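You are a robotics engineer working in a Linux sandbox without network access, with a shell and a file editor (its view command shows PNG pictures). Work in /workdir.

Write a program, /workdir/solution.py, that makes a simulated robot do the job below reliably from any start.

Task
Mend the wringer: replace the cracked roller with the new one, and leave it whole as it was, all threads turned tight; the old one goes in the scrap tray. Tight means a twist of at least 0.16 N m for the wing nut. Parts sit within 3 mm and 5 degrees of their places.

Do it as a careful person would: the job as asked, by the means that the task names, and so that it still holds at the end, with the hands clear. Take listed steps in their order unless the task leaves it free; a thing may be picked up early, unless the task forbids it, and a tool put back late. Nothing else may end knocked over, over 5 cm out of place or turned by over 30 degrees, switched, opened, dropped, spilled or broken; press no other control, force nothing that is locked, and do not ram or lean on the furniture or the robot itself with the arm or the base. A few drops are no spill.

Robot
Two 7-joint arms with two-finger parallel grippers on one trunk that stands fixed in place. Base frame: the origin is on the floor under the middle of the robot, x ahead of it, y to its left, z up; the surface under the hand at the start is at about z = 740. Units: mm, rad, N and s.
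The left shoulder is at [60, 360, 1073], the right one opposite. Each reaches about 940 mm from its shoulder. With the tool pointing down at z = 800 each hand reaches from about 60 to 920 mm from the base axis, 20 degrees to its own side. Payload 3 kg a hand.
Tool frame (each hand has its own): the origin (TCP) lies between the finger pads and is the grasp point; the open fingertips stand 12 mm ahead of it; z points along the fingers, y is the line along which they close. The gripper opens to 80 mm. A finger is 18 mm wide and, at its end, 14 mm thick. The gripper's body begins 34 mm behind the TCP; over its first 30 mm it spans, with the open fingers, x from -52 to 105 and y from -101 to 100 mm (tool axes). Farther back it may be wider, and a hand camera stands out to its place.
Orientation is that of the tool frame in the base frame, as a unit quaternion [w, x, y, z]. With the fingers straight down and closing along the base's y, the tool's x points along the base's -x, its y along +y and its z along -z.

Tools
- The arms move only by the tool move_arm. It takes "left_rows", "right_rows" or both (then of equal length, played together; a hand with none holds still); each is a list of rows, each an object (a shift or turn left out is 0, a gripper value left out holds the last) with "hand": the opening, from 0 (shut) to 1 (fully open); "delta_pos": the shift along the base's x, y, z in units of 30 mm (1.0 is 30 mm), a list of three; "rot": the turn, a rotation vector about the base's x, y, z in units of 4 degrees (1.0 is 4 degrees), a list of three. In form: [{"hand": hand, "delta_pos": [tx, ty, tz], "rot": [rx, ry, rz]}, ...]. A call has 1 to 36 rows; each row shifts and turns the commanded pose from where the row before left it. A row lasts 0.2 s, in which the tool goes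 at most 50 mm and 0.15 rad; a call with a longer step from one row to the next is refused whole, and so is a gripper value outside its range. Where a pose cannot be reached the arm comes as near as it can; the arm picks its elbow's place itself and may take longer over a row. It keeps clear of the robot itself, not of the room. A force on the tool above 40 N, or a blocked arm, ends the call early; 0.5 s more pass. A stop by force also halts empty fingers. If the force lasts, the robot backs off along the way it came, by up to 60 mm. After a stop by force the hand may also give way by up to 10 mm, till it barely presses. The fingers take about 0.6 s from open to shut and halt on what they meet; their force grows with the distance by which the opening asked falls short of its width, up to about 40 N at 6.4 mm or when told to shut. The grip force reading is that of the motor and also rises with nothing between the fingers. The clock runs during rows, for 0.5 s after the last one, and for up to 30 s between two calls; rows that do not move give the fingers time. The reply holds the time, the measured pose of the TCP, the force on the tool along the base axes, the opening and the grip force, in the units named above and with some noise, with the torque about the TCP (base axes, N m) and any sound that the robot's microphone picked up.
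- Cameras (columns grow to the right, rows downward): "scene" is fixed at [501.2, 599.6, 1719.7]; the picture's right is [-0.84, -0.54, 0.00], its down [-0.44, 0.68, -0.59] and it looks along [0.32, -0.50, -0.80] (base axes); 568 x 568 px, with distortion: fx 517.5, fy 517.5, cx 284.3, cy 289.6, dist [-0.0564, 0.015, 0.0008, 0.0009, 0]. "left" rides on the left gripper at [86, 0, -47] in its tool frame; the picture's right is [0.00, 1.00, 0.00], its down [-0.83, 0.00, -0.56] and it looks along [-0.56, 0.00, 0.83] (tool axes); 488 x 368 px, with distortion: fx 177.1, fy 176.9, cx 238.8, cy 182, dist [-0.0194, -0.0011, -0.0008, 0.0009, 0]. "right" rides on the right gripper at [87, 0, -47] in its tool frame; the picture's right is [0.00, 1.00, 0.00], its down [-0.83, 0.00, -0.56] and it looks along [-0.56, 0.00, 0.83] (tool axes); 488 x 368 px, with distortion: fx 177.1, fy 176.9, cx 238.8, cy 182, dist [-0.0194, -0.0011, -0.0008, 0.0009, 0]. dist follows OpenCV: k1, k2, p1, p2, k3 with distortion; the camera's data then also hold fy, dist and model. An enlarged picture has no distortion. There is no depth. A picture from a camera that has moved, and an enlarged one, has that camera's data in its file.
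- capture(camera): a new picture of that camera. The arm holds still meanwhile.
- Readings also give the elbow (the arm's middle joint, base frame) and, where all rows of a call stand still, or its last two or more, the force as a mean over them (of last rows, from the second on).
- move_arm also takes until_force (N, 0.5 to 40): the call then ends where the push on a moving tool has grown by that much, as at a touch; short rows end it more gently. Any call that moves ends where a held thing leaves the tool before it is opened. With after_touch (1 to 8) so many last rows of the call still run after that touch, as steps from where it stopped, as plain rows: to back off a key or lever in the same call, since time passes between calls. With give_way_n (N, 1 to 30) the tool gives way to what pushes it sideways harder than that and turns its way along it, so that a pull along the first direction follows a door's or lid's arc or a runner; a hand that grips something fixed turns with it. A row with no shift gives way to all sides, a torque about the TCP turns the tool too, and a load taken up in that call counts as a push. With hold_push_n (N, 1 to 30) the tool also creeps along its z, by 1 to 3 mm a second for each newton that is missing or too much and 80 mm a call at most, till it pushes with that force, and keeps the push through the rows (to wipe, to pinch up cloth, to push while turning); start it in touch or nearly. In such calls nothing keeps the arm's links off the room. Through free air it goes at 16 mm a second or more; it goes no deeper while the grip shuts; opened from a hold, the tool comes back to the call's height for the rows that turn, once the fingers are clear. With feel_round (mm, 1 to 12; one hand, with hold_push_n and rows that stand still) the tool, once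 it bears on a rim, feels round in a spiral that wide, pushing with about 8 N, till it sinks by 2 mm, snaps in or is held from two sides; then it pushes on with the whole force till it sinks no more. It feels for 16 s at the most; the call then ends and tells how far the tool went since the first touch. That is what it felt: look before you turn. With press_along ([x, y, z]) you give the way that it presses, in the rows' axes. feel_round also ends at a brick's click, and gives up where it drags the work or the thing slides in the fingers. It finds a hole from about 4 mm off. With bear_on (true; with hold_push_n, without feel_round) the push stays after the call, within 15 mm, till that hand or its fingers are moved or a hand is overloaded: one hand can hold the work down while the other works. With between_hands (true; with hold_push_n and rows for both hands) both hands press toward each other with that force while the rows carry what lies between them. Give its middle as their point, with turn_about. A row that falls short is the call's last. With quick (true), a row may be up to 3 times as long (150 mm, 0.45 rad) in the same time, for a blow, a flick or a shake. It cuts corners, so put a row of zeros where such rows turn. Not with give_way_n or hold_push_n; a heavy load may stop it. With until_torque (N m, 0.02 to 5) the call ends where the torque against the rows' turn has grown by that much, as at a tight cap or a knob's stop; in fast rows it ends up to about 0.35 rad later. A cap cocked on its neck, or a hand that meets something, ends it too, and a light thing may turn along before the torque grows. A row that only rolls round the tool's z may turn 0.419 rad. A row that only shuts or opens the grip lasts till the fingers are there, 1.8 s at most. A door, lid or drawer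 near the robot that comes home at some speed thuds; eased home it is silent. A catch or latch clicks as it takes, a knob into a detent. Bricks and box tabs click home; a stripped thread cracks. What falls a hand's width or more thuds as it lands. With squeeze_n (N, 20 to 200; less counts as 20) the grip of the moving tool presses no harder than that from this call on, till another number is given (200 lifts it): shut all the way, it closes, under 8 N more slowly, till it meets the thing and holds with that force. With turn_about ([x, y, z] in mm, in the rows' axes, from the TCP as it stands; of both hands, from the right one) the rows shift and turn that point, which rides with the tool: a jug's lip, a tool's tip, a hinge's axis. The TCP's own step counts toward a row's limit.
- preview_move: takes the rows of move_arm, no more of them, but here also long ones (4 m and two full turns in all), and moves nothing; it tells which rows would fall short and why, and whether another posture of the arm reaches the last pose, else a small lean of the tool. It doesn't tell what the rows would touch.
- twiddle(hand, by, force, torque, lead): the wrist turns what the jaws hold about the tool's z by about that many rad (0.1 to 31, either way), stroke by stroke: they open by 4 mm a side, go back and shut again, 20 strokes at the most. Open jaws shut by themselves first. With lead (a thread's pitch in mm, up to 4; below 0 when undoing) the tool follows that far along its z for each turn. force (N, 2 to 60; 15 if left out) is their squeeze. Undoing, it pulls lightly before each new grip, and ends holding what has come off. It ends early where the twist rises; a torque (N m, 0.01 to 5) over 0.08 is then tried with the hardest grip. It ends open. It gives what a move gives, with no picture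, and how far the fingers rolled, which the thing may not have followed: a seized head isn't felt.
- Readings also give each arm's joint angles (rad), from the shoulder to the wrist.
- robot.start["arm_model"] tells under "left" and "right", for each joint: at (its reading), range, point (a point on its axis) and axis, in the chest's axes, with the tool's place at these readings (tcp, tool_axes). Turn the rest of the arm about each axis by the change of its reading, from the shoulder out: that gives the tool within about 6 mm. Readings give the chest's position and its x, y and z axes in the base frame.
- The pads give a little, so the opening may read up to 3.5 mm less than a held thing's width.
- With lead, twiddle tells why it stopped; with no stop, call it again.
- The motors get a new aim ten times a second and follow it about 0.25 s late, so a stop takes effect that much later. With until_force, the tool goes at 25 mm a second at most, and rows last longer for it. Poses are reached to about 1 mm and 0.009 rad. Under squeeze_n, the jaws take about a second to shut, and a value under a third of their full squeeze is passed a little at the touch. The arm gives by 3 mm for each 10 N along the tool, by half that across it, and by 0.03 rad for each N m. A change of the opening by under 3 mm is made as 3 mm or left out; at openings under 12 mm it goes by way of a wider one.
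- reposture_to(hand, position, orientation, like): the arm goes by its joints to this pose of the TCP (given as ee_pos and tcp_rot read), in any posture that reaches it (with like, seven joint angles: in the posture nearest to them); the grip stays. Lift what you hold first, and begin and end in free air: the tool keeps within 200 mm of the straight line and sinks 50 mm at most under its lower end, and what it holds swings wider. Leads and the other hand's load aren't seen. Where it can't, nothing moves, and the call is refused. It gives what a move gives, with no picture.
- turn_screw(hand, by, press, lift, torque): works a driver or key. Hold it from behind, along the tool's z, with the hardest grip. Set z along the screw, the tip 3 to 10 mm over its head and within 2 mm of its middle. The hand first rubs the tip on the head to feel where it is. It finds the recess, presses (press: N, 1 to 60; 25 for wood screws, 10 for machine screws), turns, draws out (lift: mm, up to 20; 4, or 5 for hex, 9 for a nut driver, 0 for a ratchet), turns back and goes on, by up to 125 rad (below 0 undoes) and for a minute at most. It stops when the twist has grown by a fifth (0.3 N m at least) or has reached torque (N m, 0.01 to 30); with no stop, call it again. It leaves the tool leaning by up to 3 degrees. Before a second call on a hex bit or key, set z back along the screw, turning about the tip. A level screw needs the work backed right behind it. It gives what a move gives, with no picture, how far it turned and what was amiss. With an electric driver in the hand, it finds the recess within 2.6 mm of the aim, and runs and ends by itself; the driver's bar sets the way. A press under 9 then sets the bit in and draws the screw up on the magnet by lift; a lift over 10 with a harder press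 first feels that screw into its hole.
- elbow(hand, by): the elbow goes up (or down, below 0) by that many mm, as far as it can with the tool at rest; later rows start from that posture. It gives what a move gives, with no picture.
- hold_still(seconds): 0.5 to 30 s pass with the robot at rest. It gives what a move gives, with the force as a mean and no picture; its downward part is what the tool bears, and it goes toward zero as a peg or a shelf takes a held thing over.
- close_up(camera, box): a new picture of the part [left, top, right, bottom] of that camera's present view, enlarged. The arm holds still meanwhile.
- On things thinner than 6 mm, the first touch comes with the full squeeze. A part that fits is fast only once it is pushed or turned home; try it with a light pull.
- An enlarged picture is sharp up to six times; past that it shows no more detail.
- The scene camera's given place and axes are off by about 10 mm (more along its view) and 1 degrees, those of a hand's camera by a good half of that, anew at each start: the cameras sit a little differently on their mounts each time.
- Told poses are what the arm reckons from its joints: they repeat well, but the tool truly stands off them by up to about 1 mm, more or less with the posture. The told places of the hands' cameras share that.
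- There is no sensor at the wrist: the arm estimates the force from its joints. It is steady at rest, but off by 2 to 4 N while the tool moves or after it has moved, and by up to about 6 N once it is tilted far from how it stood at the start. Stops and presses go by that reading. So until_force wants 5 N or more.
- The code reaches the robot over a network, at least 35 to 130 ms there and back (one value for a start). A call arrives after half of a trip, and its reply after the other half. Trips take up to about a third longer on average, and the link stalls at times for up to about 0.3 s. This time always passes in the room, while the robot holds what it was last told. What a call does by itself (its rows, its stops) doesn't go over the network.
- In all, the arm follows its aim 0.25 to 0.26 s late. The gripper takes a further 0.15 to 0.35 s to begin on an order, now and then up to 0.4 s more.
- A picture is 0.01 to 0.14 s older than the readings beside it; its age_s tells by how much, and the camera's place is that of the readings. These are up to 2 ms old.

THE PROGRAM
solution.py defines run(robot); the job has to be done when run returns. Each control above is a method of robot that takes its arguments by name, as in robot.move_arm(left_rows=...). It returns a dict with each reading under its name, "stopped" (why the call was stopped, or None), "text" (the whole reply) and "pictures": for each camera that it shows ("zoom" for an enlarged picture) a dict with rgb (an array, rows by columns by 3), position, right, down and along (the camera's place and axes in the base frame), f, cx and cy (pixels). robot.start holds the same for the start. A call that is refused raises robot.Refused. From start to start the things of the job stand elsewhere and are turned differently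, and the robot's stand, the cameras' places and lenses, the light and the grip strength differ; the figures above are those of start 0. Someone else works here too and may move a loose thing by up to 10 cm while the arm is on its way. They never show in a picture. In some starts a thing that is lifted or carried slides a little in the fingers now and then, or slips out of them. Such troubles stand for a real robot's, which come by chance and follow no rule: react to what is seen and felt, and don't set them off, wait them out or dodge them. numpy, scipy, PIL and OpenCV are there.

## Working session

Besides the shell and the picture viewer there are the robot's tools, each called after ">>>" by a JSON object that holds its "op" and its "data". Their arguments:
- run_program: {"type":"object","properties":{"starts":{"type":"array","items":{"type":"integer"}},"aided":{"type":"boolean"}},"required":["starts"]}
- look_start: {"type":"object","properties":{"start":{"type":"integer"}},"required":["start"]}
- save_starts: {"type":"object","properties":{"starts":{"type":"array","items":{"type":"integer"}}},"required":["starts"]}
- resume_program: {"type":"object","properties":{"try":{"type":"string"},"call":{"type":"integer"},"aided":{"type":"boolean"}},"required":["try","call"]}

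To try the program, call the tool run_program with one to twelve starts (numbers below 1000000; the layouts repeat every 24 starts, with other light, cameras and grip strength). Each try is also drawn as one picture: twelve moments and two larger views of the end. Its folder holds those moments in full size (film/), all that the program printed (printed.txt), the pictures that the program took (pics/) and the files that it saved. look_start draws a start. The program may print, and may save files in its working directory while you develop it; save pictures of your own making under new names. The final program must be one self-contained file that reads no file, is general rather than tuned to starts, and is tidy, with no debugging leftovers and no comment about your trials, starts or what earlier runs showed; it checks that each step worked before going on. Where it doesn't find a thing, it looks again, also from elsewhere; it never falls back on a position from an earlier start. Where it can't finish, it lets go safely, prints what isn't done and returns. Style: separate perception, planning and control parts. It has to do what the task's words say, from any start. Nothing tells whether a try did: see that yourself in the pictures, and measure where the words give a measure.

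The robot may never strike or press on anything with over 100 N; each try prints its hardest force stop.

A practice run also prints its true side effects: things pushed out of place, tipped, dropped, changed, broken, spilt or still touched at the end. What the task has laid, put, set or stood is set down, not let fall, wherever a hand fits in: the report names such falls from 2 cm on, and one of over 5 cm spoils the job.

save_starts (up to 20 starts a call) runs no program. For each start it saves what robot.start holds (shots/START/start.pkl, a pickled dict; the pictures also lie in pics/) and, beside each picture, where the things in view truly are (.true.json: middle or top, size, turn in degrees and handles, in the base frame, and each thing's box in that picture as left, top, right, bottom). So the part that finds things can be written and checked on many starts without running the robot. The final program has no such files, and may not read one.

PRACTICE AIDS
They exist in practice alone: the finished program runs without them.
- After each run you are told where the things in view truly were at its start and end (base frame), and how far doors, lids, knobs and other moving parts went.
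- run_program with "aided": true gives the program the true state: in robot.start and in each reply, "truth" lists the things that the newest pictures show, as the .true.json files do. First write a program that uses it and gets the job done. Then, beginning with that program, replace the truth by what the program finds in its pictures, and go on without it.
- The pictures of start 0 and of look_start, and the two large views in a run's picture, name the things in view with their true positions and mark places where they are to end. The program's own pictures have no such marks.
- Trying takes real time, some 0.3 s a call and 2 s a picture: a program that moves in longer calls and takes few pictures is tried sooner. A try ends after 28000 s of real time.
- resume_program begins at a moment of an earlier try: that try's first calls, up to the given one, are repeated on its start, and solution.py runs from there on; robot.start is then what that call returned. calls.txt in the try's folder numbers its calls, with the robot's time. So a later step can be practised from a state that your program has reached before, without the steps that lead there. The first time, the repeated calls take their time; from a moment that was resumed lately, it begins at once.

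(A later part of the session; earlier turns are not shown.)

```bash
cd /workdir; sed -n 400,740p src/6_job.py
```

```text
        else:
            guesses = [tool @ turn(Y, angle) @ arm.grip for angle in (0, 6, -6, 14, -14)]
            leeway = freedom((0.1, 0.5, 2), (0.5, 3, 0.5))
        pose, quality = best_fit([view], part.outline, guesses, leeway, self.world.things(part))
        if quality < GOOD_SUPPORT:
            return False
        if part.kind is not NUT:
            pose = pose @ shift((inverse(pose) @ tool)[0, 3] - inverse(arm.grip)[0, 3])
        change = to_twist(inverse(part.pose) @ pose)
        if part.kind is NUT or abs(change[2]) > 2 or abs(change[4]) > 2:
            part.pose, arm.grip = pose, inverse(tool) @ pose
        return True

    def hover(self, arm, goal, height):
        """Carries the load to a height above a goal; tells whether it is seen to lie well in the fingers."""
        self.travel(arm, raised(goal, height) @ inverse(arm.grip))
        seen = self.inspect_grip(arm)
        if not arm.reach.can_leave(goal @ inverse(arm.grip)):
            raise Setback(f"the {arm.load.name} has turned too far in the fingers")
        arm.move(raised(goal, height) @ inverse(arm.grip), step=15)
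        return seen

    def lower(self, arm, goal, force=7.0):
        """Lowers the load till it bears on something; gives its height above the goal."""
        if not arm.feel(raised(goal, -10) @ inverse(arm.grip), force):
            return -np.inf
        return arm.load.pose[2, 3] - goal[2, 3]

    @staticmethod
    def release(arm):
        """Lets go and withdraws. A part that was turned over is left slowly and sideways, lest it tip back."""
        turned_over = arm.load and arm.hold.overturns
        arm.open(round(arm.gap + 12))
        if turned_over:
            across, _, along = arm.aim[:3, :3].T
            arm.move(shift(*-15 * unit(along + 0.8 * across[2] * across)) @ arm.aim, step=3)
        arm.move(backed(arm.aim, 25), backed(arm.aim, LOOK_BACK), step=20)

    def put_back(self, arm):
        part = arm.load
        self.hover(arm, arm.source, part.kind.entry + 18)
        self.lower(arm, arm.source)
        self.release(arm)
        self.confirm(arm, part)

    def park(self, arm, avoid=()):
        """Sets the load down on the table, upright if the hand allows it."""
        part, planner, opening = arm.load, self.planners[arm], round(arm.gap + 12)
        goal = planner.parking(part, arm.grip, opening, avoid)[1]
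        if goal is None:
            self.put_back(arm)
            raise Setback(f"no room on the table for the {part.name}")
        for spare_tries in (3, 2, 1, 0):
            self.hover(arm, goal, 30)
            if self.lower(arm, goal) < 8 or not spare_tries:
                break
            avoid = [*avoid, (Thing(part.shape, goal), 15)]
            elsewhere = planner.parking(part, arm.grip, opening, avoid)[1]
            if elsewhere is None:
                break
            goal = elsewhere
            arm.rise(30)
        if arm.hold.low:
            arm.rise(0.8)
        self.release(arm)
        place = shift(*part.pose[:2, 3], self.world.table_height) @ turn(Z, heading(goal))
        part.pose = place @ part.shape.resting(landing(part.kind, goal)[0])
        if (slant(goal) > 5 and not part.kind.round) or not self.confirm(arm, part):
            part.lost = True
            self.search(part)

    def fetch(self, part):
        """Gets a part into a hand that can take it where it is to go; gives that arm and the goal."""
        tried = []
        for _ in range(8):
            arm = self.holder(part) or self.pick(part, to_deliver=True)
            goal = self.planners[arm].arrival(part, arm.grip)[1] if arm.hold.delivers else None
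            if goal is not None:
                return arm, goal
            self.park(arm, tried)
            tried.append((Thing(part.shape, part.pose), 0))
        raise Failure(f"no grip on the {part.name} will do")

    def give_up_grip(self, arm):
        """Sets the load down, so that it is looked for and gripped anew."""
        part = arm.load
        self.park(arm)
        part.lost = True

    # The steps

    def take_off(self, part):
        if part.lost:
            self.search(part)
        if self.holder(part):
            self.park(self.holder(part))
        elif part.kind is NUT and self.world.on_stud(part):
            self.park(self.unscrew(part))
        elif not self.world.is_aside(part):
            self.park(self.pick(part, to_deliver=False))

    def bring_over_tray(self, roller):
        """Holds the cracked roller over the tray; gives the arm, and the goal in the tray's frame."""
        arm, goal = self.fetch(roller)
        self.send_home(self.robot.other(arm))
        self.hover(arm, goal, 36)
        return arm, inverse(self.world.tray.pose) @ goal

    def scrap(self, roller):
        world, tray = self.world, self.world.tray
        if roller.lost:
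            self.search(roller)
        if tray.lost or not self.holder(roller):
            self.revisit(tray)
        if world.in_tray(roller) and not self.holder(roller):
            return
        arm, goal = self.bring_over_tray(roller)
        if not self.confirm(arm, tray):
            self.revisit(tray)
            arm, goal = self.bring_over_tray(roller)
        arm.move(raised(tray.pose @ goal, 32) @ inverse(arm.grip), step=15)
        if self.lower(arm, tray.pose @ goal) > 14:
            tray.lost = True
            raise Setback("the cracked roller came down on the tray's rim")
        self.release(arm)
        for part in (roller, tray):
            if not self.confirm(arm, part):
                self.search(part)
        if not world.in_tray(roller):
            raise Setback("the cracked roller is not in the tray")

    def sight(self, watcher, part, wishes, leeway):
        """Measures from one end of the wringer how a part stands to it; tells whether both were seen."""
        frame, side, views = self.world.frame, watcher.reach.side, []
        target = transform(frame.pose, (side * 112, 0, 160))
        near = transform(frame.pose, [(side * x, y, z) for x in (30, 160) for y in (-40, 40) for z in (80, 215)])
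        for azimuth, dip in wishes:
            view = self.view_from(watcher, target, (heading(frame.pose) - 90 + side * azimuth, dip, 210), near)
            if view:
                view.mount = Mount(view.mount.pose)
                views.append(view)
        if not views:
            return False
        others = self.world.things(part, frame)
        align(views, [frame], {view.mount: freedom(1.5, 0.2) for view in views}, 2, [part, *others])
        fits = [best_fit(views, part.outline, [part.pose @ shift(along)], leeway, [frame, *others], by_ends=True)
                for along in (0, 3, -3)]
        pose, quality = max(fits, key=lambda fit: fit[1] - 0.01 * separation(fit[0], part.pose))
        if min(quality, support(views, [frame], [part, *others])) < GOOD_SUPPORT:
            return False
        part.pose = pose
        return True

    def fit(self, part):
        if part.lost:
            self.search(part)
        if not self.holder(part) and self.world.is_seated(part):
            return
        arm, goal = self.fetch(part)
        watcher, wishes = self.robot.other(arm), ((-85, 40), (-25, 36))
        self.hover(arm, goal, part.kind.entry + 18)
        if not self.sight(watcher, part, wishes, freedom((3, 0.8, 1.5), (0.3, 1, 0.25))):
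            self.send_home(watcher)
            self.give_up_grip(arm)
            raise Setback(f"the {part.name} cannot be made out over the wringer")
        arm.grip = inverse(arm.pose) @ part.pose
        self.insert(arm, goal)
        part.lost = not self.sight(watcher, part, wishes[::-1], freedom(2, (0.5, 1, 0.5)))
        if part.lost or not self.world.is_seated(part):
            raise Setback(f"the {part.name} does not sit in its place")

    def work_in(self, arm, goal):
        """Lowers the load, and wiggles it as long as that takes it deeper; gives its height above the goal."""
        height, before = self.lower(arm, goal), arm.load.kind.entry + 4
        for _ in range(3):
            if 2.5 < height < before - 2:
                arm.wiggle()
                height, before = self.lower(arm, goal), height
        return height

    def insert(self, arm, goal):
        """Lowers the load into its seat; where it catches on a rim, tries again a little to the side."""
        part, entry, grip = arm.load, arm.load.kind.entry, arm.grip
        for x, y in itertools.islice(self.nudges, len(NUDGES)):
            aim = shift(*self.world.frame.pose[:3, :3] @ (x, y, 0)) @ goal
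            arm.move(raised(aim, entry + 4) @ inverse(grip), step=15)
            height = self.work_in(arm, aim)
            if height < 2.5:
                return self.release(arm)
            arm.rise(entry + 6 - height)
            if height < entry - 4 and not (self.inspect_grip(arm) and np.allclose(arm.grip, grip)):
                raise Setback(f"the {part.name} caught by one end and turned in the fingers")
        raise Setback(f"the {part.name} does not go in")

    # Wing nuts

    def nut_arm(self, nut):
        return next(arm for arm in self.robot.arms if self.planners[arm].serves(nut))

    def nut_height(self, nut):
        return nut.pose[2, 3] - self.world.seat_of(nut)[2, 3]

    def nut_grasp(self, nut, twist):
        """The upright tool pose with this twist on a nut's stud, its fingertips just over the bar."""
        place = shift(*nut.pose[:2, 3], self.world.seat_of(nut)[2, 3] + 3.5)
        return self.nut_arm(nut).reach.twisted(place @ DOWN, twist)

    def take_hold(self, nut, way):
        """Measures a nut on its stud from two sides and grips it for turning one way (1 undoes).

        Gives the angle of the first stroke.
        """
        arm = self.nut_arm(nut)
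        sense = way * arm.reach.side
        self.send_home(self.robot.other(arm))
        arm.open(NUT_OPENING)
        self.travel(arm, raised(self.nut_grasp(nut, 90 * sense), 55))
        views = [arm.look(nut.points())]
        arm.roll(-180 * way)
        views.append(arm.look(nut.points()))
        guesses = [nut.pose @ turn(Z, angle) for angle in range(0, 180, 30)]
        if not self.refit(views, nut, guesses, ((1, 1, 2), (0.3, 0.3, 10))):
            nut.lost = True
            raise Setback(f"the {nut.name} is not seen on its stud")
        self.studs.setdefault(nut, place_of(nut.pose))
        stroke = 50 + (way * (tool_yaw(self.nut_grasp(nut, 90 * sense)) - heading(nut.pose)) - 50) % 180
        self.close_on(arm, nut, self.nut_grasp(nut, (90 - stroke) * sense), NUT.width)
        return stroke

    def stroke(self, nut, angle, step=23.0, **until):
        """Turns the gripped nut along its thread; tells whether the torque in `until` ended that."""
        arm = self.nut_arm(nut)
        start = arm.reach.twist(arm.pose)
        stopped = arm.roll(angle, THREAD_PITCH, step, **until)
        turned = arm.reach.side * (arm.reach.twist(arm.pose) - start)
        nut.pose = nut.pose @ turn(Z, turned) @ shift(z=THREAD_PITCH * turned / 360)
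        return stopped

    def regrip(self, nut, way):
        """Opens, goes back half a turn and grips again."""
        arm = self.nut_arm(nut)
        arm.open(NUT_OPENING)
        arm.roll(-180 * way)
        arm.play([self.nut_grasp(nut, -90 * way * arm.reach.side)])
        if not arm.close(NUT.width):
            nut.lost = True
            raise Setback(f"the fingers missed the {nut.name}")

    def lifts_off(self, nut):
        """Tugs at a gripped nut that may be past the end of its thread; if it comes, the hand carries it."""
        arm = self.nut_arm(nut)
        hold = Hold(0, inverse(nut.pose) @ arm.pose, NUT.width, delivers=True)
        if self.nut_height(nut) < NUT.entry - 1.5 or arm.is_anchored():
            return False
        nut.pose = arm.pose @ inverse(hold.pose)
        arm.take(nut, hold)
        arm.rise(25)
        self.inspect_grip(arm)
        return True

    def unscrew(self, nut):
        """Undoes a nut till it comes off; gives the arm that holds it."""
        angle = self.take_hold(nut, 1)
        if not self.lifts_off(nut):
            self.stroke(nut, angle)
            while not self.lifts_off(nut):
                if self.nut_height(nut) > NUT.entry + 3:
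                    raise Setback(f"the {nut.name} does not come off")
                self.regrip(nut, 1)
                self.stroke(nut, 180)
        return self.nut_arm(nut)

    def start_thread(self, nut):
        """Sets a nut on the tip of its stud and turns it till the thread has caught."""
        arm, _ = self.fetch(nut)
        stud = shift(*self.studs[nut][:2], self.world.seat_of(nut)[2, 3])
        goal = stud @ turn(Z, heading(arm.reach.twisted(stud @ DOWN, 135 * arm.reach.side) @ arm.grip))
        if not self.hover(arm, goal, NUT.entry + 18):
            self.give_up_grip(arm)
            raise Setback(f"the {nut.name} does not lie well in the fingers")
        arm.move(raised(goal, NUT.entry + 5) @ inverse(arm.grip), step=10)
        touched = arm.feel(raised(goal, NUT.entry - 7) @ inverse(arm.grip), 6, step=0.8)
        if not touched or self.nut_height(nut) > NUT.entry + 2.5:
            raise Setback(f"the {nut.name} is not on the tip of its stud")
        touch = raised(goal, self.nut_height(nut) - 0.6)
        arm.play([touch @ turn(Z, angle) @ shift(z=THREAD_PITCH * angle / 360) @ inverse(arm.grip)
                  for angle in np.linspace(0, -270, 35)])
        if not arm.is_anchored():
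            raise Setback(f"the thread of the {nut.name} did not catch")
        nut.pose = shift(*stud[:2, 3], nut.pose[2, 3]) @ turn(Z, heading(nut.pose))
        arm.open(NUT_OPENING)
        arm.rise(40)

    def screw_on(self, nut):
        """Runs a nut down its stud, almost to the bar."""
        if nut.lost:
            self.search(nut)
        if self.holder(nut) or not self.world.on_stud(nut):
            self.start_thread(nut)
        arm, angle = self.nut_arm(nut), self.take_hold(nut, -1)
        while not self.stroke(nut, -angle, until_torque=TIGHT_TORQUE) and self.nut_height(nut) > 2.6:
            self.regrip(nut, -1)
            angle = 180
        anchored = arm.is_anchored()
        arm.open(NUT_OPENING)
        arm.rise(40)
        if not anchored:
            nut.lost = True
            raise Setback(f"the {nut.name} is not on its thread")

    def tighten(self, nut):
        """Turns a nut till it resists, and then on by small steps till the twist is there at rest."""
        arm, angle = self.nut_arm(nut), self.take_hold(nut, -1)
        slack = arm.twist_felt()
        while not self.stroke(nut, -angle, 5, until_torque=TIGHT_TORQUE) and self.nut_height(nut) > -3:
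            self.regrip(nut, -1)
            angle = 180
        for _ in range(20):
            twist = arm.twist_felt() - slack
            if twist > TIGHT_TORQUE:
                break
            self.stroke(nut, -2)
        arm.open(NUT_OPENING)
        arm.rise(55)
        if self.nut_height(nut) > 1.8 or twist <= TIGHT_TORQUE:
            raise Setback(f"the {nut.name} is not tight yet")

    def check(self):
        """Takes a last look at the tray and withdraws."""
        roller = self.world.old_roller
        if not (roller.lost or self.holder(roller)):
            self.revisit(self.world.tray, roller)
        if roller.lost or self.holder(roller) or not self.world.in_tray(roller):
            self.scrap(roller)
        for arm in self.robot.arms:
            self.send_home(arm)


def run(robot):
    Job(robot).run()
```

```bash
cd /workdir; cat src/4_planning.py | sed -n 1,330p
```

```text
# ======================================================================================
# Planning
# ======================================================================================

DOWN = turn(Y, 180)
CAMERA_DIP = 56.0       # of a hand camera's view below the horizontal while the tool points down
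FULL_OPENING = 80.0
LOOK_BACK = 70.0        # from a grasp to the pose that looks at it
STEEPEST = 52.0         # tilt of the tool
TILTED = [turn(Y, tilt) @ DOWN for tilt in sorted(range(-50, 51), key=abs)]
REGRASP_COST = 200.0
ROLL_COST = 3.0         # for each degree by which a part lies on its side or its back
CLEARANCE = 14.0        # of a moving hand and its load
CARRY_HEIGHT = 58.0     # of a load: above any loose thing on the table, yet with little way to fall

# From the wrist: z along the forearm, y along the wrist's hinge, where its housing stands out
FOREARM = Shape([cylinder(57, (-250, 55)), box((-46, 46), (0, 131), (-125, 50))])


def finger_solids(opening):
    section = np.array([(0, 12), (0, -34), (34, -34), (30, -14), (16, 12)]) + (opening / 2, 0)
    return [prism(section, (-9, 9), turn(Z, 90 * side) @ turn(X, 90)) for side in BOTH]


@functools.cache
def hand_shape(opening):
    """The room that a hand takes up: its fingers, its body, the camera's bracket across that, and the wrist."""
    return Shape(finger_solids(opening) + [box((-33, 33), (-103, 103), (-100, -33)),
                                           box((-54, 108), (-26, 26), (-100, -33)),
                                           box((-56, 56), (-105, 105), (-170, -100)),
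                                           box((-65, 65), (-65, 65), (-270, -170))])


@functools.cache
def hand_front(opening):
    """What a hand hides from its own camera."""
    return Shape(finger_solids(opening) + [box((-52, 38), (-101, 101), (-64, -34))], grain=3)


def tool_yaw(tool):
    return np.degrees(np.arctan2(-tool[0, 1], tool[1, 1]))


def tool_tilt(tool):
    return 180 - slant(tool)


@dataclass(frozen=True, eq=False)
class Hold:
    """A way to grip a part."""

    cost: float
    pose: np.ndarray            # of the tool in the part's frame
    width: float                # between the fingers; 0 if they only bear on the part
    delivers: bool = False      # whether the part can be built in with it
    lifts: bool = True          # whether it can carry the part, or only slide it
    low: bool = False           # whether the fingertips go down to the face that the part lies on
    overturns: bool = False     # whether tilting the hand turns the part over
    play: float = 22.0          # of the open fingers round the part

    @property
    def opening(self):
        return round(self.width + self.play)


@functools.cache
def grips_of(kind):
    """The holds across an upright part."""
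    small = kind is NUT
    offsets = range(-kind.grip_span, kind.grip_span + 1, 12)
    leans = range(-36, 37, 6) if small else (-34, -26, -18, -12, -6, 0, 6, 12, 18, 26, 34)
    sways = (-18, -9, 0, 9, 18) if small else (0,)
    return [Hold(0.3 * abs(offset) + 0.006 * offset ** 2 + 1.5 * abs(lean) + abs(sway) + 8 * rank,
                 turn(Z, flip + sway) @ shift(offset, 0, height) @ turn(Y, lean) @ DOWN, kind.width,
                 delivers=abs(offset) < 30 and abs(lean) <= (0 if small else 18), lifts=abs(offset) <= kind.lift_span)
            for offset, lean, sway, flip, (rank, height)
            in itertools.product(offsets, leans, sways, (0, 180), enumerate(kind.grip_heights))]


@functools.cache
def leg_pinches():
    """Holds on a leg of the yoke."""
    return [Hold(20 + 4 * back, shift(end * 115, y, z) @ turn(X, angle) @ turn(Z, flip) @ DOWN @ shift(z=-back),
                 16, overturns=True)
            for end, y, z, angle, flip, back
            in itertools.product(BOTH, (-8, 0, 8), (-8, -13, -18), range(0, 360, 6), (90, -90), (3, 5.5, 8))]


def low_holds(pose):
    """Holds on a nut however it lies, best from wing tip to wing tip."""
    holds = []
    for yaw, lean in itertools.product(range(0, 360, 15), range(-40, 41, 8)):
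        by_tips, aside = yaw % 180 == 90, np.clip(lean / 4, -6, 6)
        x, y, _ = transform(pose, (0, 0, 7 if by_tips else -1))
        height = NUT.shape.bottom(pose) + 1.2 + (9 - abs(aside)) * abs(np.sin(np.radians(lean)))
        tool = shift(x, y, height) @ turn(Z, heading(pose) + yaw) @ turn(Y, lean) @ DOWN @ shift(aside, 0, -12)
        across = transform(inverse(tool) @ pose, NUT.shape.starts)[:, 1]
        holds.append(Hold(30 + 0.1 * lean ** 2 + (0 if by_tips else 100 + abs(wrap(yaw, 180))),
                          inverse(pose) @ tool @ shift(y=(across.min() + across.max()) / 2),
                          np.ptp(across), low=True, overturns=by_tips))
    return holds


@functools.cache
def cramped_holds():
    """Holds on a roller that lies close to something: on its axle, or high up with the fingers barely open."""
    pinches = [Hold(90 + abs(lean), turn(Z, flip) @ shift(end * 115, 0, 1) @ turn(Y, end * lean) @ DOWN, 16,
                    lifts=False)
               for end, flip, lean in itertools.product(BOTH, (0, 180), (0, 12, 24, 36))]
    return pinches + [Hold(70 + 0.3 * abs(offset) + abs(lean),
                           turn(Z, flip) @ shift(offset, 0, 8) @ turn(Y, lean) @ DOWN, 44, lifts=False, play=6)
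                      for offset, flip, lean in itertools.product(range(-72, 73, 24), (0, 180), (-12, 0, 12))]


def fingertip_drags(kind, pose):
    """Ways to bear on the top of a part: with the shut fingers, or on a nut with one finger of the open hand."""
    top, holds = transform(pose, kind.shape.starts)[:, 2].max(), []
    offsets = np.unique(np.linspace(-kind.grip_span, kind.grip_span, 7))
    fingers, leans = ((0, 1, -1), range(-36, 37, 6)) if kind is NUT else ((0,), range(-36, 37, 12))
    for offset, yaw, lean, finger in itertools.product(offsets, range(0, 360, 30), leans, fingers):
        x, y, _ = transform(pose, (offset, 0, {BAR: 0, NUT: -3}.get(kind, kind.grip_heights[0])))
        tip = shift(x, y, top + 3) @ turn(Z, heading(pose) + yaw) @ turn(Y, lean) @ DOWN
        holds.append(Hold(300 + 0.3 * abs(offset) + 0.5 * abs(lean) + 0.3 * abs(wrap(yaw, 90)) + 40 * abs(finger),
                          inverse(pose) @ tip @ shift(9 * np.sign(lean), finger * (FULL_OPENING / 2 + 7), -12), 0,
                          lifts=False, play=FULL_OPENING * abs(finger)))
    return holds


def holds_on(kind, pose):
    if kind.round:
        return grips_of(kind) + cramped_holds()
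    special = low_holds(pose) if kind is NUT else leg_pinches() if kind is YOKE else []
    return grips_of(kind) + special + fingertip_drags(kind, pose)


@functools.cache
def crowding(kind, hold):
    """The cost of how near the open hand comes to the part in a hold."""
    part = Thing(kind.shape, IDENTITY)
    if Thing(hand_front(round(hold.width + 6)), hold.pose).gap_to(part) < 1:
        return np.inf
    gap = Thing(hand_shape(hold.opening), hold.pose).gap_to(part)
    return 4 * max(9 - gap, 0) if gap >= 2 else np.inf


def likeness(tool, other):
    """From 1 for two poses with the same fingertips and wrist, to 0 for two that are well apart."""
    return max(1 - max(separation(backed(tool, back), backed(other, back)) for back in (0, 200)) / 80, 0)


def sagged(grip):
    """How a heavy part may come to hang in the fingers: by a degree for each mm that it is held off its middle."""
    return turn(Y, -grip[0, 3]) @ grip


def rolled(kind, pose):
    """Poses that mean the same for a round part, each with the cost of tilting the hand to it."""
    if not kind.round:
        return [(0, pose)]
    along = pose[:3, 0]
    upright = make_pose(place_of(pose), np.c_[along, unit(np.cross(Z, along)), unit(Z - along[2] * along)])
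    return [(abs(tilt), upright @ turn(X, tilt)) for tilt in range(-36, 37, 6)]


def landing(kind, pose):
    """The roll at which a part comes to lie when it is let go in this attitude, and the cost of that."""
    if kind.round:
        return 0, 3 * abs(angle_between(pose[:3, 0], Z) - 90)
    if slant(pose) <= kind.rights_at:
        return 0, ROLL_COST * slant(pose)
    rest = min(kind.rests, key=lambda rest: abs(slant(pose) - rest))
    drop = abs(slant(pose) - rest)
    return np.copysign(rest, pose[2, 1]), ROLL_COST * rest + 2 * drop if rest and drop < 13 else np.inf


def levelled(kind, grip, opening):
    """The most nearly upright pose in which a gripped part can be set on the plane z = 0, with its cost."""
    def lowered(pose):
        pose = make_pose((0, 0, 0), (turn(Z, -heading(pose)) @ pose)[:3, :3])
        return raised(pose, -kind.shape.bottom(pose))

    def hand_cost(pose):
        tool = lowered(pose) @ inverse(grip)
        fingers, hand = hand_front(opening).bottom(tool), hand_shape(opening).bottom(tool)
        return 0 if fingers > -6 and hand >= min(fingers, 4) else np.inf

    poses = [tilted @ grip for tilted in TILTED]
    cost, pose = cheapest([(landing(kind, pose)[1], pose) for pose in poses], hand_cost)
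    if pose is None:
        return cost, None
    return cost, raised(lowered(pose), max(-hand_shape(opening).bottom(lowered(pose) @ inverse(grip)), 0))


@functools.cache
def best_holds(kind, roll, slack=3):
    """The best holds for a part that rests at this roll on a bare table, each with its cost over the very best."""
    pose, least, found = kind.shape.resting(roll), np.inf, []
    for hold in sorted(holds_on(kind, pose), key=lambda hold: hold.cost):
        tool = pose @ hold.pose
        if (hold.lifts and hold.cost < least + slack and tool_tilt(tool) < STEEPEST
                and hand_shape(hold.opening).bottom(tool) > -0.5 and crowding(kind, hold) < np.inf):
            cost = hold.cost + crowding(kind, hold) + levelled(kind, inverse(hold.pose), hold.opening)[0]
            found.append((cost, hold))
            least = min(least, cost)
    return [(cost - least, hold) for cost, hold in found if cost < least + slack]


def cheapest(options, extra_cost):
    """Of (cost, option) pairs, the one that is cheapest with its extra cost; None if none will do."""
    best = (np.inf, None)
    for cost, option in sorted(options, key=lambda pair: pair[0]):
        if cost >= best[0]:
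            break
        cost += extra_cost(option)
        if cost < best[0]:
            best = (cost, option)
    return best


def rising(value, ease, limit, slope):
    """A cost that is nothing up to `ease`, then grows, steeply near `limit`, and is endless past that."""
    share = (value - ease) / (limit - ease)
    return np.inf if share > 1 else slope * max(share, 0) + 500 * max(share - 0.8, 0)


class Reach:
    """Where an arm can put its tool."""

    WRIST_BACK, WRIST_OFFSET, LONGEST = 207.0, 88.0, 711.0
    MIDDLE_TWIST, TWIST_RANGE = -45.0, 162.0

    def __init__(self, shoulder):
        self.shoulder = shoulder
        self.side = np.sign(shoulder[1])
        self.home = shift(560, self.side * 400, 1090) @ turn(Y, 10) @ DOWN

    def bearing(self, tool):
        x, y, _ = place_of(tool) - self.shoulder
        return np.degrees(np.arctan2(y, x))

    def span(self, pose):
        """The level distance of a pose from the shoulder."""
        return np.linalg.norm((place_of(pose) - self.shoulder)[:2])

    def twist(self, tool):
        """About how far the last joint is from the middle of its range."""
        return wrap(self.side * (tool_yaw(tool) - self.bearing(tool)) - self.MIDDLE_TWIST)

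    def twisted(self, tool, twist):
        """The pose turned about the vertical till it has that twist."""
        spin = turn(Z, self.side * (twist - self.twist(tool)))
        return make_pose(place_of(tool), (spin @ tool)[:3, :3])

    def wrist(self, tool):
        """The place of the wrist, seen from the shoulder."""
        axis = tool[:3, 2]
        on_axis = place_of(tool) - self.WRIST_BACK * axis - self.shoulder
        return on_axis - self.WRIST_OFFSET * unit(on_axis - (on_axis @ axis) * axis)

    def stretch(self, tool):
        return np.linalg.norm(self.wrist(tool))

    def eased(self, tool):
        """The pose tilted about the fingers, as little as will bring the wrist well within reach."""
        axis = turn(Z, self.bearing(tool))[:3, 1]
        poses = (make_pose(place_of(tool), (turn(axis, -tilt) @ tool)[:3, :3]) for tilt in range(0, 41, 2))
        return next((pose for pose in poses if self.stretch(pose) < self.LONGEST - 4), tool)

    def can_leave(self, tool):
        """Whether the tool can both take a pose and withdraw from it."""
        return all(self.stretch(backed(tool, back)) < self.LONGEST + 4 for back in (0, LOOK_BACK))

    def forearm(self, tool):
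        """The forearm, as low as the elbow may hold it."""
        wrist = self.wrist(tool)
        along, hinge = unit(wrist), -self.side * unit(np.cross(wrist, tool[:3, 2]))
        pose = make_pose(self.shoulder + wrist, np.c_[np.cross(hinge, along), hinge, along])
        return Thing(FOREARM, pose @ turn(Y, -self.side * 10))

    def strain(self, tool):
        stretch = self.stretch(tool)
        if stretch < 380 or tool_tilt(tool) > STEEPEST:
            return np.inf
        return rising(stretch, 675, self.LONGEST, 18) + rising(abs(self.twist(tool)), 105, self.TWIST_RANGE, 18)

    def line(self, start, target, step, turn_step):
        """Poses along a straight move, which turns the way round that the wrist allows."""
        spin = self.side * (self.twist(target) - self.twist(start)) + self.bearing(target) - self.bearing(start)
        tilt = to_twist(turn(Z, -spin) @ target @ inverse(start))[3:]
        way = place_of(target) - place_of(start)
        count = int(max(np.linalg.norm(way) / step, (abs(spin) + np.linalg.norm(tilt)) / turn_step)) + 1
        return [make_pose(place_of(start) + share * way, (turn(Z, share * spin) @ turn(tilt, share) @ start)[:3, :3])
                for share in np.linspace(0, 1, count + 1)[1:]]

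    def path(self, stops, step, turn_step):
        return [pose for leg in itertools.pairwise(stops) for pose in self.line(*leg, step, turn_step)]


class Planner:
    """Chooses grasps, places, viewpoints and routes for one arm."""

    def __init__(self, reach, world, team):
        self.reach, self.world, self.team = reach, world, team

    def serves(self, part):
        """Whether this arm is one to bring a part to where it is to go."""
        goal = self.world.destinations(part)[0]
        return self.reach.side * goal[1, 3] > 0 if part.kind is NUT else self.reach.span(goal) < 870

    def arm_cost(self, tool):
        """The cost of a pose for the arm: its strain, and how near its forearm comes to the wringer."""
        cost = self.reach.strain(tool)
        if cost < np.inf and (self.reach.shoulder + self.reach.wrist(tool))[2] < self.world.table_height + 330:
            forearm = self.reach.forearm(tool)
            room = min(forearm.gap_to(thing) for thing in (self.world.frame, self.world.bar) if thing.pose is not None)
            cost += rising(-room, -28, 0, 25)
        return cost

    def visit_cost(self, tool, opening, lift, obstacles):
        """The cost of bringing the open hand to a pose along its axis, and of lifting it from there."""
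        poses = [tool, backed(tool, 25), backed(tool, LOOK_BACK), raised(tool, lift / 2), raised(tool, lift)]
        shape = hand_shape(opening)
        if shape.bottom(tool) < self.world.table_height - 0.5:
            return np.inf
        cost = self.arm_cost(tool)
        if cost < np.inf:
            cost = max(cost, *(self.reach.strain(pose) for pose in poses))
        for pose in poses:
```

```bash
cd /workdir; cat src/4_planning.py | sed -n 330,580p; cat src/5_control.py
```

```text
        for pose in poses:
            if cost < np.inf:
                hand = Thing(shape, pose)
                room = min(hand.gap_to(thing) for thing in obstacles)
                cost += rising(-room, -8, 0.5, 10) * (1 if pose is tool else 0.2)
        return cost

    def arrival(self, part, grip):
        """The best pose in which a gripped part can be brought to where it is to go, with its cost."""
        kind, world = part.kind, self.world
        if kind is NUT and not self.serves(part):
            return np.inf, None
        options = [(cost + 5 * rank + (30 if flip and kind in (BAR, YOKE) else 0), pose @ turn(Z, flip))
                   for rank, goal in enumerate(world.destinations(part))
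                   for cost, pose in rolled(kind, goal) for flip in (0, 180)]
        obstacles = world.things(part, world.tray, *([world.bar] if kind is NUT else []))
        return cheapest(options, lambda pose: self.visit_cost(pose @ inverse(grip), kind.width + 10,
                                                              kind.entry + 20, obstacles))

    @functools.cache
    def onward_holds(self, part, roll, slack):
        """The best holds, with their costs, for this arm to bring on a part that rests at this roll."""
        if roll or part.kind not in (YOKE, BAR):
            return best_holds(part.kind, roll, slack)
        holds = [(hold.cost + self.arrival(part, inverse(hold.pose))[0], hold)
                 for hold in grips_of(part.kind) if hold.delivers]
        return sorted((pair for pair in holds if pair[0] < np.inf), key=lambda pair: pair[0])[:8]

    def regrip_cost(self, part, place, roll, obstacles, slack=3):
        """The cost of taking a part well where it rests at this roll, for an arm that can bring it on."""
        pose = place @ part.shape.resting(roll)
        options = [(cost, (planner, hold)) for planner in self.team if planner.serves(part)
                   for cost, hold in planner.onward_holds(part, roll, slack)]

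        def extra_cost(option):
            planner, hold = option
            return planner.visit_cost(pose @ hold.pose, hold.opening, 50, obstacles)

        return cheapest(options, extra_cost)[0] - min((cost for cost, _ in options), default=0)

    def clear_slides(self, part):
        """The shifts along the table that take a part to where its middle can be gripped, with their costs.

        A bar that stands on edge is dragged straight across, which tips it flat.
        """
        world, obstacles = self.world, self.world.things(part)
        start = shift(*part.pose[:2, 3], max(part.bottom(), world.table_height)) @ turn(Z, heading(part.pose))
        leeways = [min(part.gap_to(thing) - 1, 3) for thing in obstacles]
        roll, brink = landing(part.kind, part.pose)[0], 75 if part.kind.round else 40
        shifts, slides = itertools.product(range(-160, 161, 20), range(-100, 101, 20)), []
        if part.kind is BAR and roll:
            roll, shifts = 0, [(0, side * aside) for side in BOTH for aside in (40, 60, 80, 100)]
        for along, aside in shifts:
            way = start[:3, :3] @ (along, aside, 0)
            cost = 0.2 * np.linalg.norm(way) + rising(-world.table.margin(place_of(start) + way), -120, -brink, 20)
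            passes = [Thing(part.shape, shift(*share * way) @ part.pose) for share in np.linspace(0, 1, 6)[1:]]
            if cost < np.inf and all(each.gap_to(thing) > leeway for each in passes
                                     for thing, leeway in zip(obstacles, leeways)):
                cost += self.regrip_cost(part, shift(*way) @ start, roll, obstacles, 3 + ROLL_COST * abs(roll))
                slides.append((cost + ROLL_COST * abs(roll), way))
        return [(cost, way) for cost, way in slides if cost < np.inf]

    def slide(self, part, tool, opening, slides):
        """The best of those shifts for a hand that grips the part at `tool`, with its cost."""
        obstacles = self.world.things(part)
        return cheapest(slides, lambda way: sum(self.visit_cost(shift(*share * way) @ tool, opening, 0, obstacles)
                                                for share in (1 / 3, 2 / 3, 1)) / 3)

    def grasp(self, part, to_deliver, avoid=()):
        """The cost of the best grasp and of what follows it, its hold, and the part's pose as the hold means it.

        With `to_deliver`, a hold that takes the part straight to where it is to go is preferred.
        Tool poses like those in `avoid` are shunned.
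        """
        kind, holds, obstacles = part.kind, holds_on(part.kind, part.pose), self.world.things(part)
        options = [(hold.cost + cost + REGRASP_COST * (not hold.lifts), (hold, pose))
                   for cost, pose in rolled(kind, part.pose)
                   for hold in holds if tool_tilt(pose @ hold.pose) < STEEPEST]
        slides = functools.cache(self.clear_slides)

        @functools.cache
        def carrying_cost(hold):
            grip = inverse(hold.pose)
            cost = levelled(kind, grip, hold.opening)[0]
            if not to_deliver:
                return cost
            return min(cost + REGRASP_COST, self.arrival(part, grip)[0] if hold.delivers else np.inf)

        def extra_cost(option):
            hold, pose = option
            tool = pose @ hold.pose
            cost = self.visit_cost(tool, hold.opening, kind.entry + 20, obstacles)
            if cost < np.inf:
                cost += crowding(kind, hold) + 40 * sum(likeness(tool, other) for other in avoid)
            if cost == np.inf:
                return cost
            return cost + (carrying_cost(hold) if hold.lifts else self.slide(part, tool, hold.opening, slides(part))[0])

        cost, option = cheapest(options, extra_cost)
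        hold, pose = option or (None, None)
        if hold and hold.lifts and (not to_deliver or carrying_cost(hold) >= REGRASP_COST):
            cost += min(0.5 * self.parking(part, inverse(hold.pose), hold.opening)[0], 1000)
        return cost, hold, pose

    def parking(self, part, grip, opening, avoid=()):
        """A pose on the bare table that is easy to take again, with its cost.

        It keeps off the table's edges, off other things, and off those in `avoid` by the margin given with each.
        """
        world, kind = self.world, part.kind
        attitude, goal = levelled(kind, grip, opening)[1], world.destinations(part)[0]
        if attitude is None:
            return np.inf, None
        taken = [(thing, 25 if thing in (world.new_roller, world.tray) else 0) for thing in world.things(part)]
        maps = world.table.to_edge, world.table.room([*taken, *avoid]), world.table.room([(world.frame, 0)])
        spots = np.array([(x, y, world.table_height) for x in range(400, 900, 12)
                          for y in np.arange(world.table.sides[0] + 130, world.table.sides[1] - 130, 12)])
        spots = spots[np.linalg.norm((spots - self.reach.shoulder)[:, :2], axis=1) < 900]
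        carry = sum(np.linalg.norm((spots - place_of(pose))[:, :2], axis=1) for pose in (part.pose, goal))
        half = kind.shape.starts[:, 0].max()
        options = []
        for angle in heading(goal) + np.arange(0, 360, 15):
            spine = transform(turn(Z, angle), np.outer(np.linspace(-half, half, 11), X))
            columns, rows = world.table.cells(spots[:, None] + spine).T
            edge, room, lane = (distances[rows, columns].min(0) - kind.width / 2 for distances in maps)
            costs = (1.5 * np.maximum(85 - edge, 0) + np.maximum(50 - room, 0)
                     + (0 if kind is NUT else 0.8) * np.maximum(130 - lane, 0)
                     + 0.07 * carry + 0.04 * abs(wrap(angle - heading(goal))))
            fit = (edge > (50 if kind.round else 25)) & (room > 14)
            options += [(cost, (place, angle)) for cost, place in zip(costs[fit], spots[fit])]
        obstacles = [*world.things(part), Thing(ROLLER_SHAPE, world.destinations(world.old_roller)[0])]
        wanted = [Thing(ROLLER_SHAPE, pose) for pose in world.kept_free if not kind.round]
        roll = landing(kind, attitude)[0]

        def extra_cost(option):
            place = shift(*option[0]) @ turn(Z, option[1])
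            tool = place @ attitude @ inverse(grip)
            cost = self.reach.strain(raised(tool, LOOK_BACK)) + self.reach.strain(backed(tool, LOOK_BACK))
            if cost < np.inf:
                room = min(Thing(hand_shape(opening), tool).gap_to(thing) for thing in obstacles)
                cost += rising(-room, -26, -8, 20) + self.arm_cost(tool)
            if cost < np.inf:
                cost += min(self.regrip_cost(part, place, roll, obstacles), 2 * REGRASP_COST)
                cost += 40 * any(Thing(part.shape, place @ attitude).gap_to(roller) < 25 for roller in wanted)
            return cost

        cost, option = cheapest(options, extra_cost)
        return cost, None if option is None else shift(*option[0]) @ turn(Z, option[1]) @ attitude

    def regrasp_places(self):
        """A place, if there is one, where the new roller could be laid down to be gripped anew."""
        roller = self.world.new_roller
        _, hold = best_holds(roller.kind, 0)[0]
        place = self.parking(roller, inverse(hold.pose), hold.opening)[1]
        return [] if place is None else [place]

    def viewpoint(self, camera, target, wish, movers, obstacles, avoid=()):
        """The tool pose whose camera looks at a point most nearly as wished: (azimuth, dip, distance).

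        A hand with a load looks past it, to one side.
        """
        options, asides = [], (0,) if len(movers) == 1 else (160, -160)
        for *change, aside in itertools.product((0, 15, -15, 30, -30, 60, -60), (0, 10, -10, -20),
                                                (0, 40, 90, 160, 260), asides):
            azimuth, dip, distance = np.add(wish, change)
            rotation = turn(Z, azimuth) @ turn(Y, dip - CAMERA_DIP) @ DOWN @ make_pose((0, 0, 0), camera[:3, :3])
            options.append((np.abs(change) @ (1, 1.5, 0.3),
                            shift(*target) @ rotation @ shift(aside, 0, -distance) @ inverse(camera)))
        sides = self.world.table.sides if self.world.table else (-np.inf, np.inf)

        def extra_cost(tool):
            if tool_tilt(tool) > 42 or not sides[0] + 120 < tool[1, 3] < sides[1] - 120:
                return np.inf
            cost = self.arm_cost(tool)
            if cost == np.inf or any(separation(tool, other) < 50 for other in avoid):
                return np.inf
            return cost if self.room(tool, movers, obstacles) > 2 * CLEARANCE else np.inf

        return cheapest(options, extra_cost)[1]

    def room(self, tool, movers, obstacles):
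        """How far `movers`, pairs of a shape and its pose in the tool, keep off the table and the obstacles."""
        things = [Thing(shape, tool @ held) for shape, held in movers]
        return min(*(thing.bottom() - self.world.table_height for thing in things),
                   *(thing.gap_to(obstacle) for thing in things for obstacle in obstacles))

    def route(self, start, target, movers, obstacles):
        """The stops of the lowest clear way to a target at one height; None if there is none."""
        def lifted(pose, height):
            return raised(pose, max(height - pose[2, 3], 0))

        for detour, height in itertools.product(((), (self.reach.home,)), range(760, 1180, 20)):
            if height >= min(start[2, 3], target[2, 3]) - 20:
                stops = [self.reach.eased(lifted(start, height)), *detour, lifted(target, height)]
                if all(self.reach.stretch(pose) < Reach.LONGEST + 4 and self.room(pose, movers, obstacles) > CLEARANCE
                       for pose in [stops[0], *self.reach.path(stops, 20, 10)]):
                    return [*stops, target]
        return None

    def skim(self, corners, movers, load):
        """Stops along a track, each as low as the load, which is the last of the movers, can be carried there."""
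        track, obstacles = [corners[0], *self.reach.path(corners, 24, 8)], self.world.things(load)
        heights = np.array([pose[2, 3] for pose in track])
        for index, pose in enumerate(track[1:-1], 1):
            lowest = raised(pose, self.world.table_height + CARRY_HEIGHT - load.shape.bottom(pose @ movers[-1][1]))
            extra = STUD_TOP + 40 - CARRY_HEIGHT
            while extra > 0 and (spare := self.room(raised(lowest, extra), movers, obstacles) - CLEARANCE) > 6:
                extra = max(extra - spare, 0)
            heights[index] = lowest[2, 3] + extra
        apart = np.abs(np.subtract.outer(*2 * [np.arange(len(track))]))
        heights = (heights - 45 * np.maximum(apart - 1, 0)).max(1)
        return [raised(pose, height - pose[2, 3]) for pose, height in zip(track, heights)] + [corners[-1]]

    def hazard(self, stops, load, grip):
        """The harm that a fall might do along a way: more from a height, near an edge and onto other things."""
        world, total = self.world, 0.0
        loose = [world.tray] + [part for part in world.parts if part is not load and world.is_aside(part)]
        for tool in self.reach.path(stops, 25, 9):
            height = load.shape.bottom(tool @ grip) - world.table_height
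            fallen = Thing(load.shape, raised(tool @ grip, 8 - height))
            gap = min(fallen.gap_to(world.frame), fallen.gap_to(world.crank))
            by_wringer = (10 if load.kind.round else 4) if gap < 5 else 2 * (gap < 55)
            on_parts = sum(1 if part.kind is NUT else 4 for part in loose if fallen.gap_to(part) < 8)
            far = max(self.reach.span(fallen.pose) - 780, 0) / 20
            near_edge = max(100 - world.table.margin(place_of(fallen.pose)), 0) / 80
            total += (height + 20) * (1 + by_wringer + on_parts + far + near_edge)
        return total

    def carrying_route(self, start, target, movers, obstacles, load):
        """The stops of a way that keeps a load low and over the bare table; None if there is none."""
        order = 1 if start[2, 3] > target[2, 3] else -1
        high, low = [start, target][::order]
        along, across, _ = self.world.frame.pose[:3, :3].T
        abreast = along * (along @ (place_of(low) - place_of(high)))
        tracks = [[high, low]] + [[high, *(shift(*aside * across + share * abreast) @ high for share in shares), low]
                                  for aside in (90, 135, -90, -135) for shares in ((0,), (0, 0.5), (0, 0.85))]
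        ways = [self.skim(track[::order], movers, load) for track in tracks
                if all(self.reach.strain(corner) < np.inf for corner in track[1:-1])]

        def blocked(stops):
            free = all(self.arm_cost(tool) < np.inf and self.room(tool, movers, obstacles) > CLEARANCE - 2
                       for tool in stops[1:-2])
            return 0 if free else np.inf

        return cheapest([(self.hazard([start, *stops], load, movers[-1][1]), stops) for stops in ways], blocked)[1]


# ======================================================================================
# Control
# ======================================================================================

ROW_MM, ROW_DEGREES, MOST_ROWS = 30.0, 4.0, 36


class Robot:
    """The robot's tools, its newest readings and its two arms."""

    def __init__(self, tools):
        self.tools, self.readings = tools, dict(tools.start)
        self.left, self.right = Arm(self, "left"), Arm(self, "right")
        self.arms = (self.left, self.right)

    def call(self, tool, **arguments):
        try:
            reply = getattr(self.tools, tool)(**arguments)
        except self.tools.Refused as refusal:
            raise Setback(f"{tool} was refused: {refusal}") from refusal
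        self.readings.update(reply)
        return reply

    def other(self, arm):
        return self.right if arm is self.left else self.left

    def scene(self):
        return View(self.call("capture", camera="scene")["pictures"]["scene"], Mount())


class Arm:
    """One arm with its fingers, its camera and the part that it carries.

    `aim` is the pose that it is commanded to, `grip` the pose of its load in the tool, and `source`
    the pose that the load was taken from.
    """

    def __init__(self, robot, name):
        self.robot, self.name = robot, name
        start = robot.readings
        shoulder = start["chest position"] + start["arm_model"][name]["point"][0] @ np.array(start["chest axes"])
        self.reach = Reach(shoulder)
        picture = start["pictures"][name]
        self.lens = View(picture, Mount())
        self.told_camera = inverse(self.pose) @ self.lens.told
        self.aim = self.pose
        self.load = self.hold = self.grip = self.source = None

    def reading(self, key):
        return np.array(self.robot.readings[f"{self.name}_{key}"], float)

    @property
    def pose(self):
        return make_pose(self.reading("ee_pos"), Rotation.from_quat(np.roll(self.reading("tcp_rot"), -1)).as_matrix())

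    @property
    def gap(self):
        return float(self.reading("finger_gap"))

    @property
    def camera(self):
        """The camera's true pose in the tool."""
        return self.told_camera @ self.lens.mount.pose

    def hand(self):
        return Thing(hand_shape(round(self.gap)), self.pose)

    def look(self, points=None, at_load=False):
        """A picture from this hand, enlarged round the points if there are any."""
        pixels = []
        if points is not None:
            self.lens.told = self.pose @ self.told_camera
            pixels, inside = self.lens.project(points)
            pixels = pixels[inside]
        if len(pixels):
            half = np.maximum(0.55 * np.ptp(pixels, axis=0) + 8, self.lens.size / 11)
            middle = (pixels.min(0) + pixels.max(0)) / 2
            corners = np.clip([middle - half, middle + half], 0, self.lens.size)
            picture = self.robot.call("close_up", camera=self.name, box=corners.astype(int).ravel().tolist())
        else:
            picture = self.robot.call("capture", camera=self.name)
        hands = [Thing(hand_front(round(self.gap) + 2), self.pose), self.robot.other(self).hand()]
        if self.load and not at_load:
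            hands.append(Thing(self.load.shape, self.load.pose))
        return View(next(iter(picture["pictures"].values())), self.lens.mount, hands)

    def rows(self, poses):
        rows = [{"delta_pos": ((place_of(after) - place_of(before)) / ROW_MM).tolist(),
                 "rot": (to_twist(after @ inverse(before))[3:] / ROW_DEGREES).tolist()}
                for before, after in itertools.pairwise([self.aim, *poses])]
        return {f"{self.name}_rows": rows}

    def can_follow(self, stops):
        poses = self.reach.path([self.aim, *stops], 150, 30)
        stride = len(poses) // MOST_ROWS + 1
        preview = self.robot.call("preview_move", **self.rows(poses[(len(poses) - 1) % stride::stride]))
        return "would meet" not in preview["text"]

    def play(self, poses, **until):
        """Goes through poses, one in each row; tells whether the force or torque in `until` ended that."""
        for first in range(0, len(poses), MOST_ROWS):
            part = poses[first:first + MOST_ROWS]
            stopped = self.robot.call("move_arm", **self.rows(part), **until)["stopped"]
            strayed = separation(self.pose, part[-1]) > 9
            self.aim = self.pose if stopped or strayed else part[-1]
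            for arm in self.robot.arms:
                arm.follow_load()
            if stopped and until and "asked" in stopped:
                return True
            if stopped or strayed:
                raise Setback(stopped or f"the {self.name} hand fell short")
        return False

    def take(self, part, hold):
        """Notes that the shut fingers have a part."""
        self.load, self.hold, self.source = part, hold, part.pose
        self.grip = inverse(self.pose) @ part.pose

    def follow_load(self):
        part = self.load
        if part:
            part.pose = self.pose @ self.grip
            if self.gap < 2:
                self.load, part.lost = None, True
                raise Setback(f"the {part.name} slipped out of the fingers")

    def move(self, *stops, step=40.0):
        """Moves through free air, which also shows how far the arm stands off its aim."""
        self.play([*self.reach.path([self.aim, *stops], step, min(step, 8)), stops[-1]])
        self.aim = blend(self.aim, self.pose, 0.4)

    def feel(self, target, force=7.0, step=2.0):
        """Moves slowly, and slower still near the end; tells whether a touch ended the move."""
        poses = self.reach.line(self.aim, target, step, 2)
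        return self.play(poses[1:-11:2] + poses[-11:], until_force=force)

    def rise(self, height):
        self.move(raised(self.aim, height), step=20)

    def wiggle(self):
        """Presses down lightly and circles twice, so that a load which is caught on a rim slips past it."""
        middle = raised(self.aim, -3)
        self.play([shift(*transform(turn(Z, angle), 3 * X)) @ middle for angle in range(0, 720, 45)] + [middle])

    def roll(self, angle, pitch=0.0, step=23.0, **until):
        """Turns the tool about its own axis, counter-clockwise from above, along a thread."""
        angles = np.linspace(0, angle, int(np.ceil(abs(angle) / step)) + 1)[1:]
        return self.play([backed(self.aim, pitch * each / 360) @ turn(Z, -each) for each in angles], **until)

    def set_fingers(self, opening, **limit):
        self.robot.call("move_arm", **{f"{self.name}_rows": [{"hand": opening / FULL_OPENING}]}, **limit)

    def open(self, opening):
        self.load, opening = None, min(opening, FULL_OPENING)
        if abs(self.gap - opening) > 3:
            self.set_fingers(opening)

    def close(self, width, gently=False):
        """Shuts the fingers; tells whether they met something of that width, or gently, anything at all."""
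        self.set_fingers(0, squeeze_n=20 if gently else 200)
        return (6 if gently else width - 4.5) < self.gap < width + 3

    def is_anchored(self):
        """Tugs gently at what the fingers hold; tells whether that kept the hand down."""
        aim, height = self.aim, self.pose[2, 3]
        self.play(2 * [raised(aim, 4)])
        if self.pose[2, 3] > height + 0.9:
            return False
        self.play([aim])
        return True

    def twist_felt(self):
        """The torque about the vertical, at rest."""
        self.robot.call("hold_still", seconds=0.5)
        return self.reading("ft_torque")[2]
```

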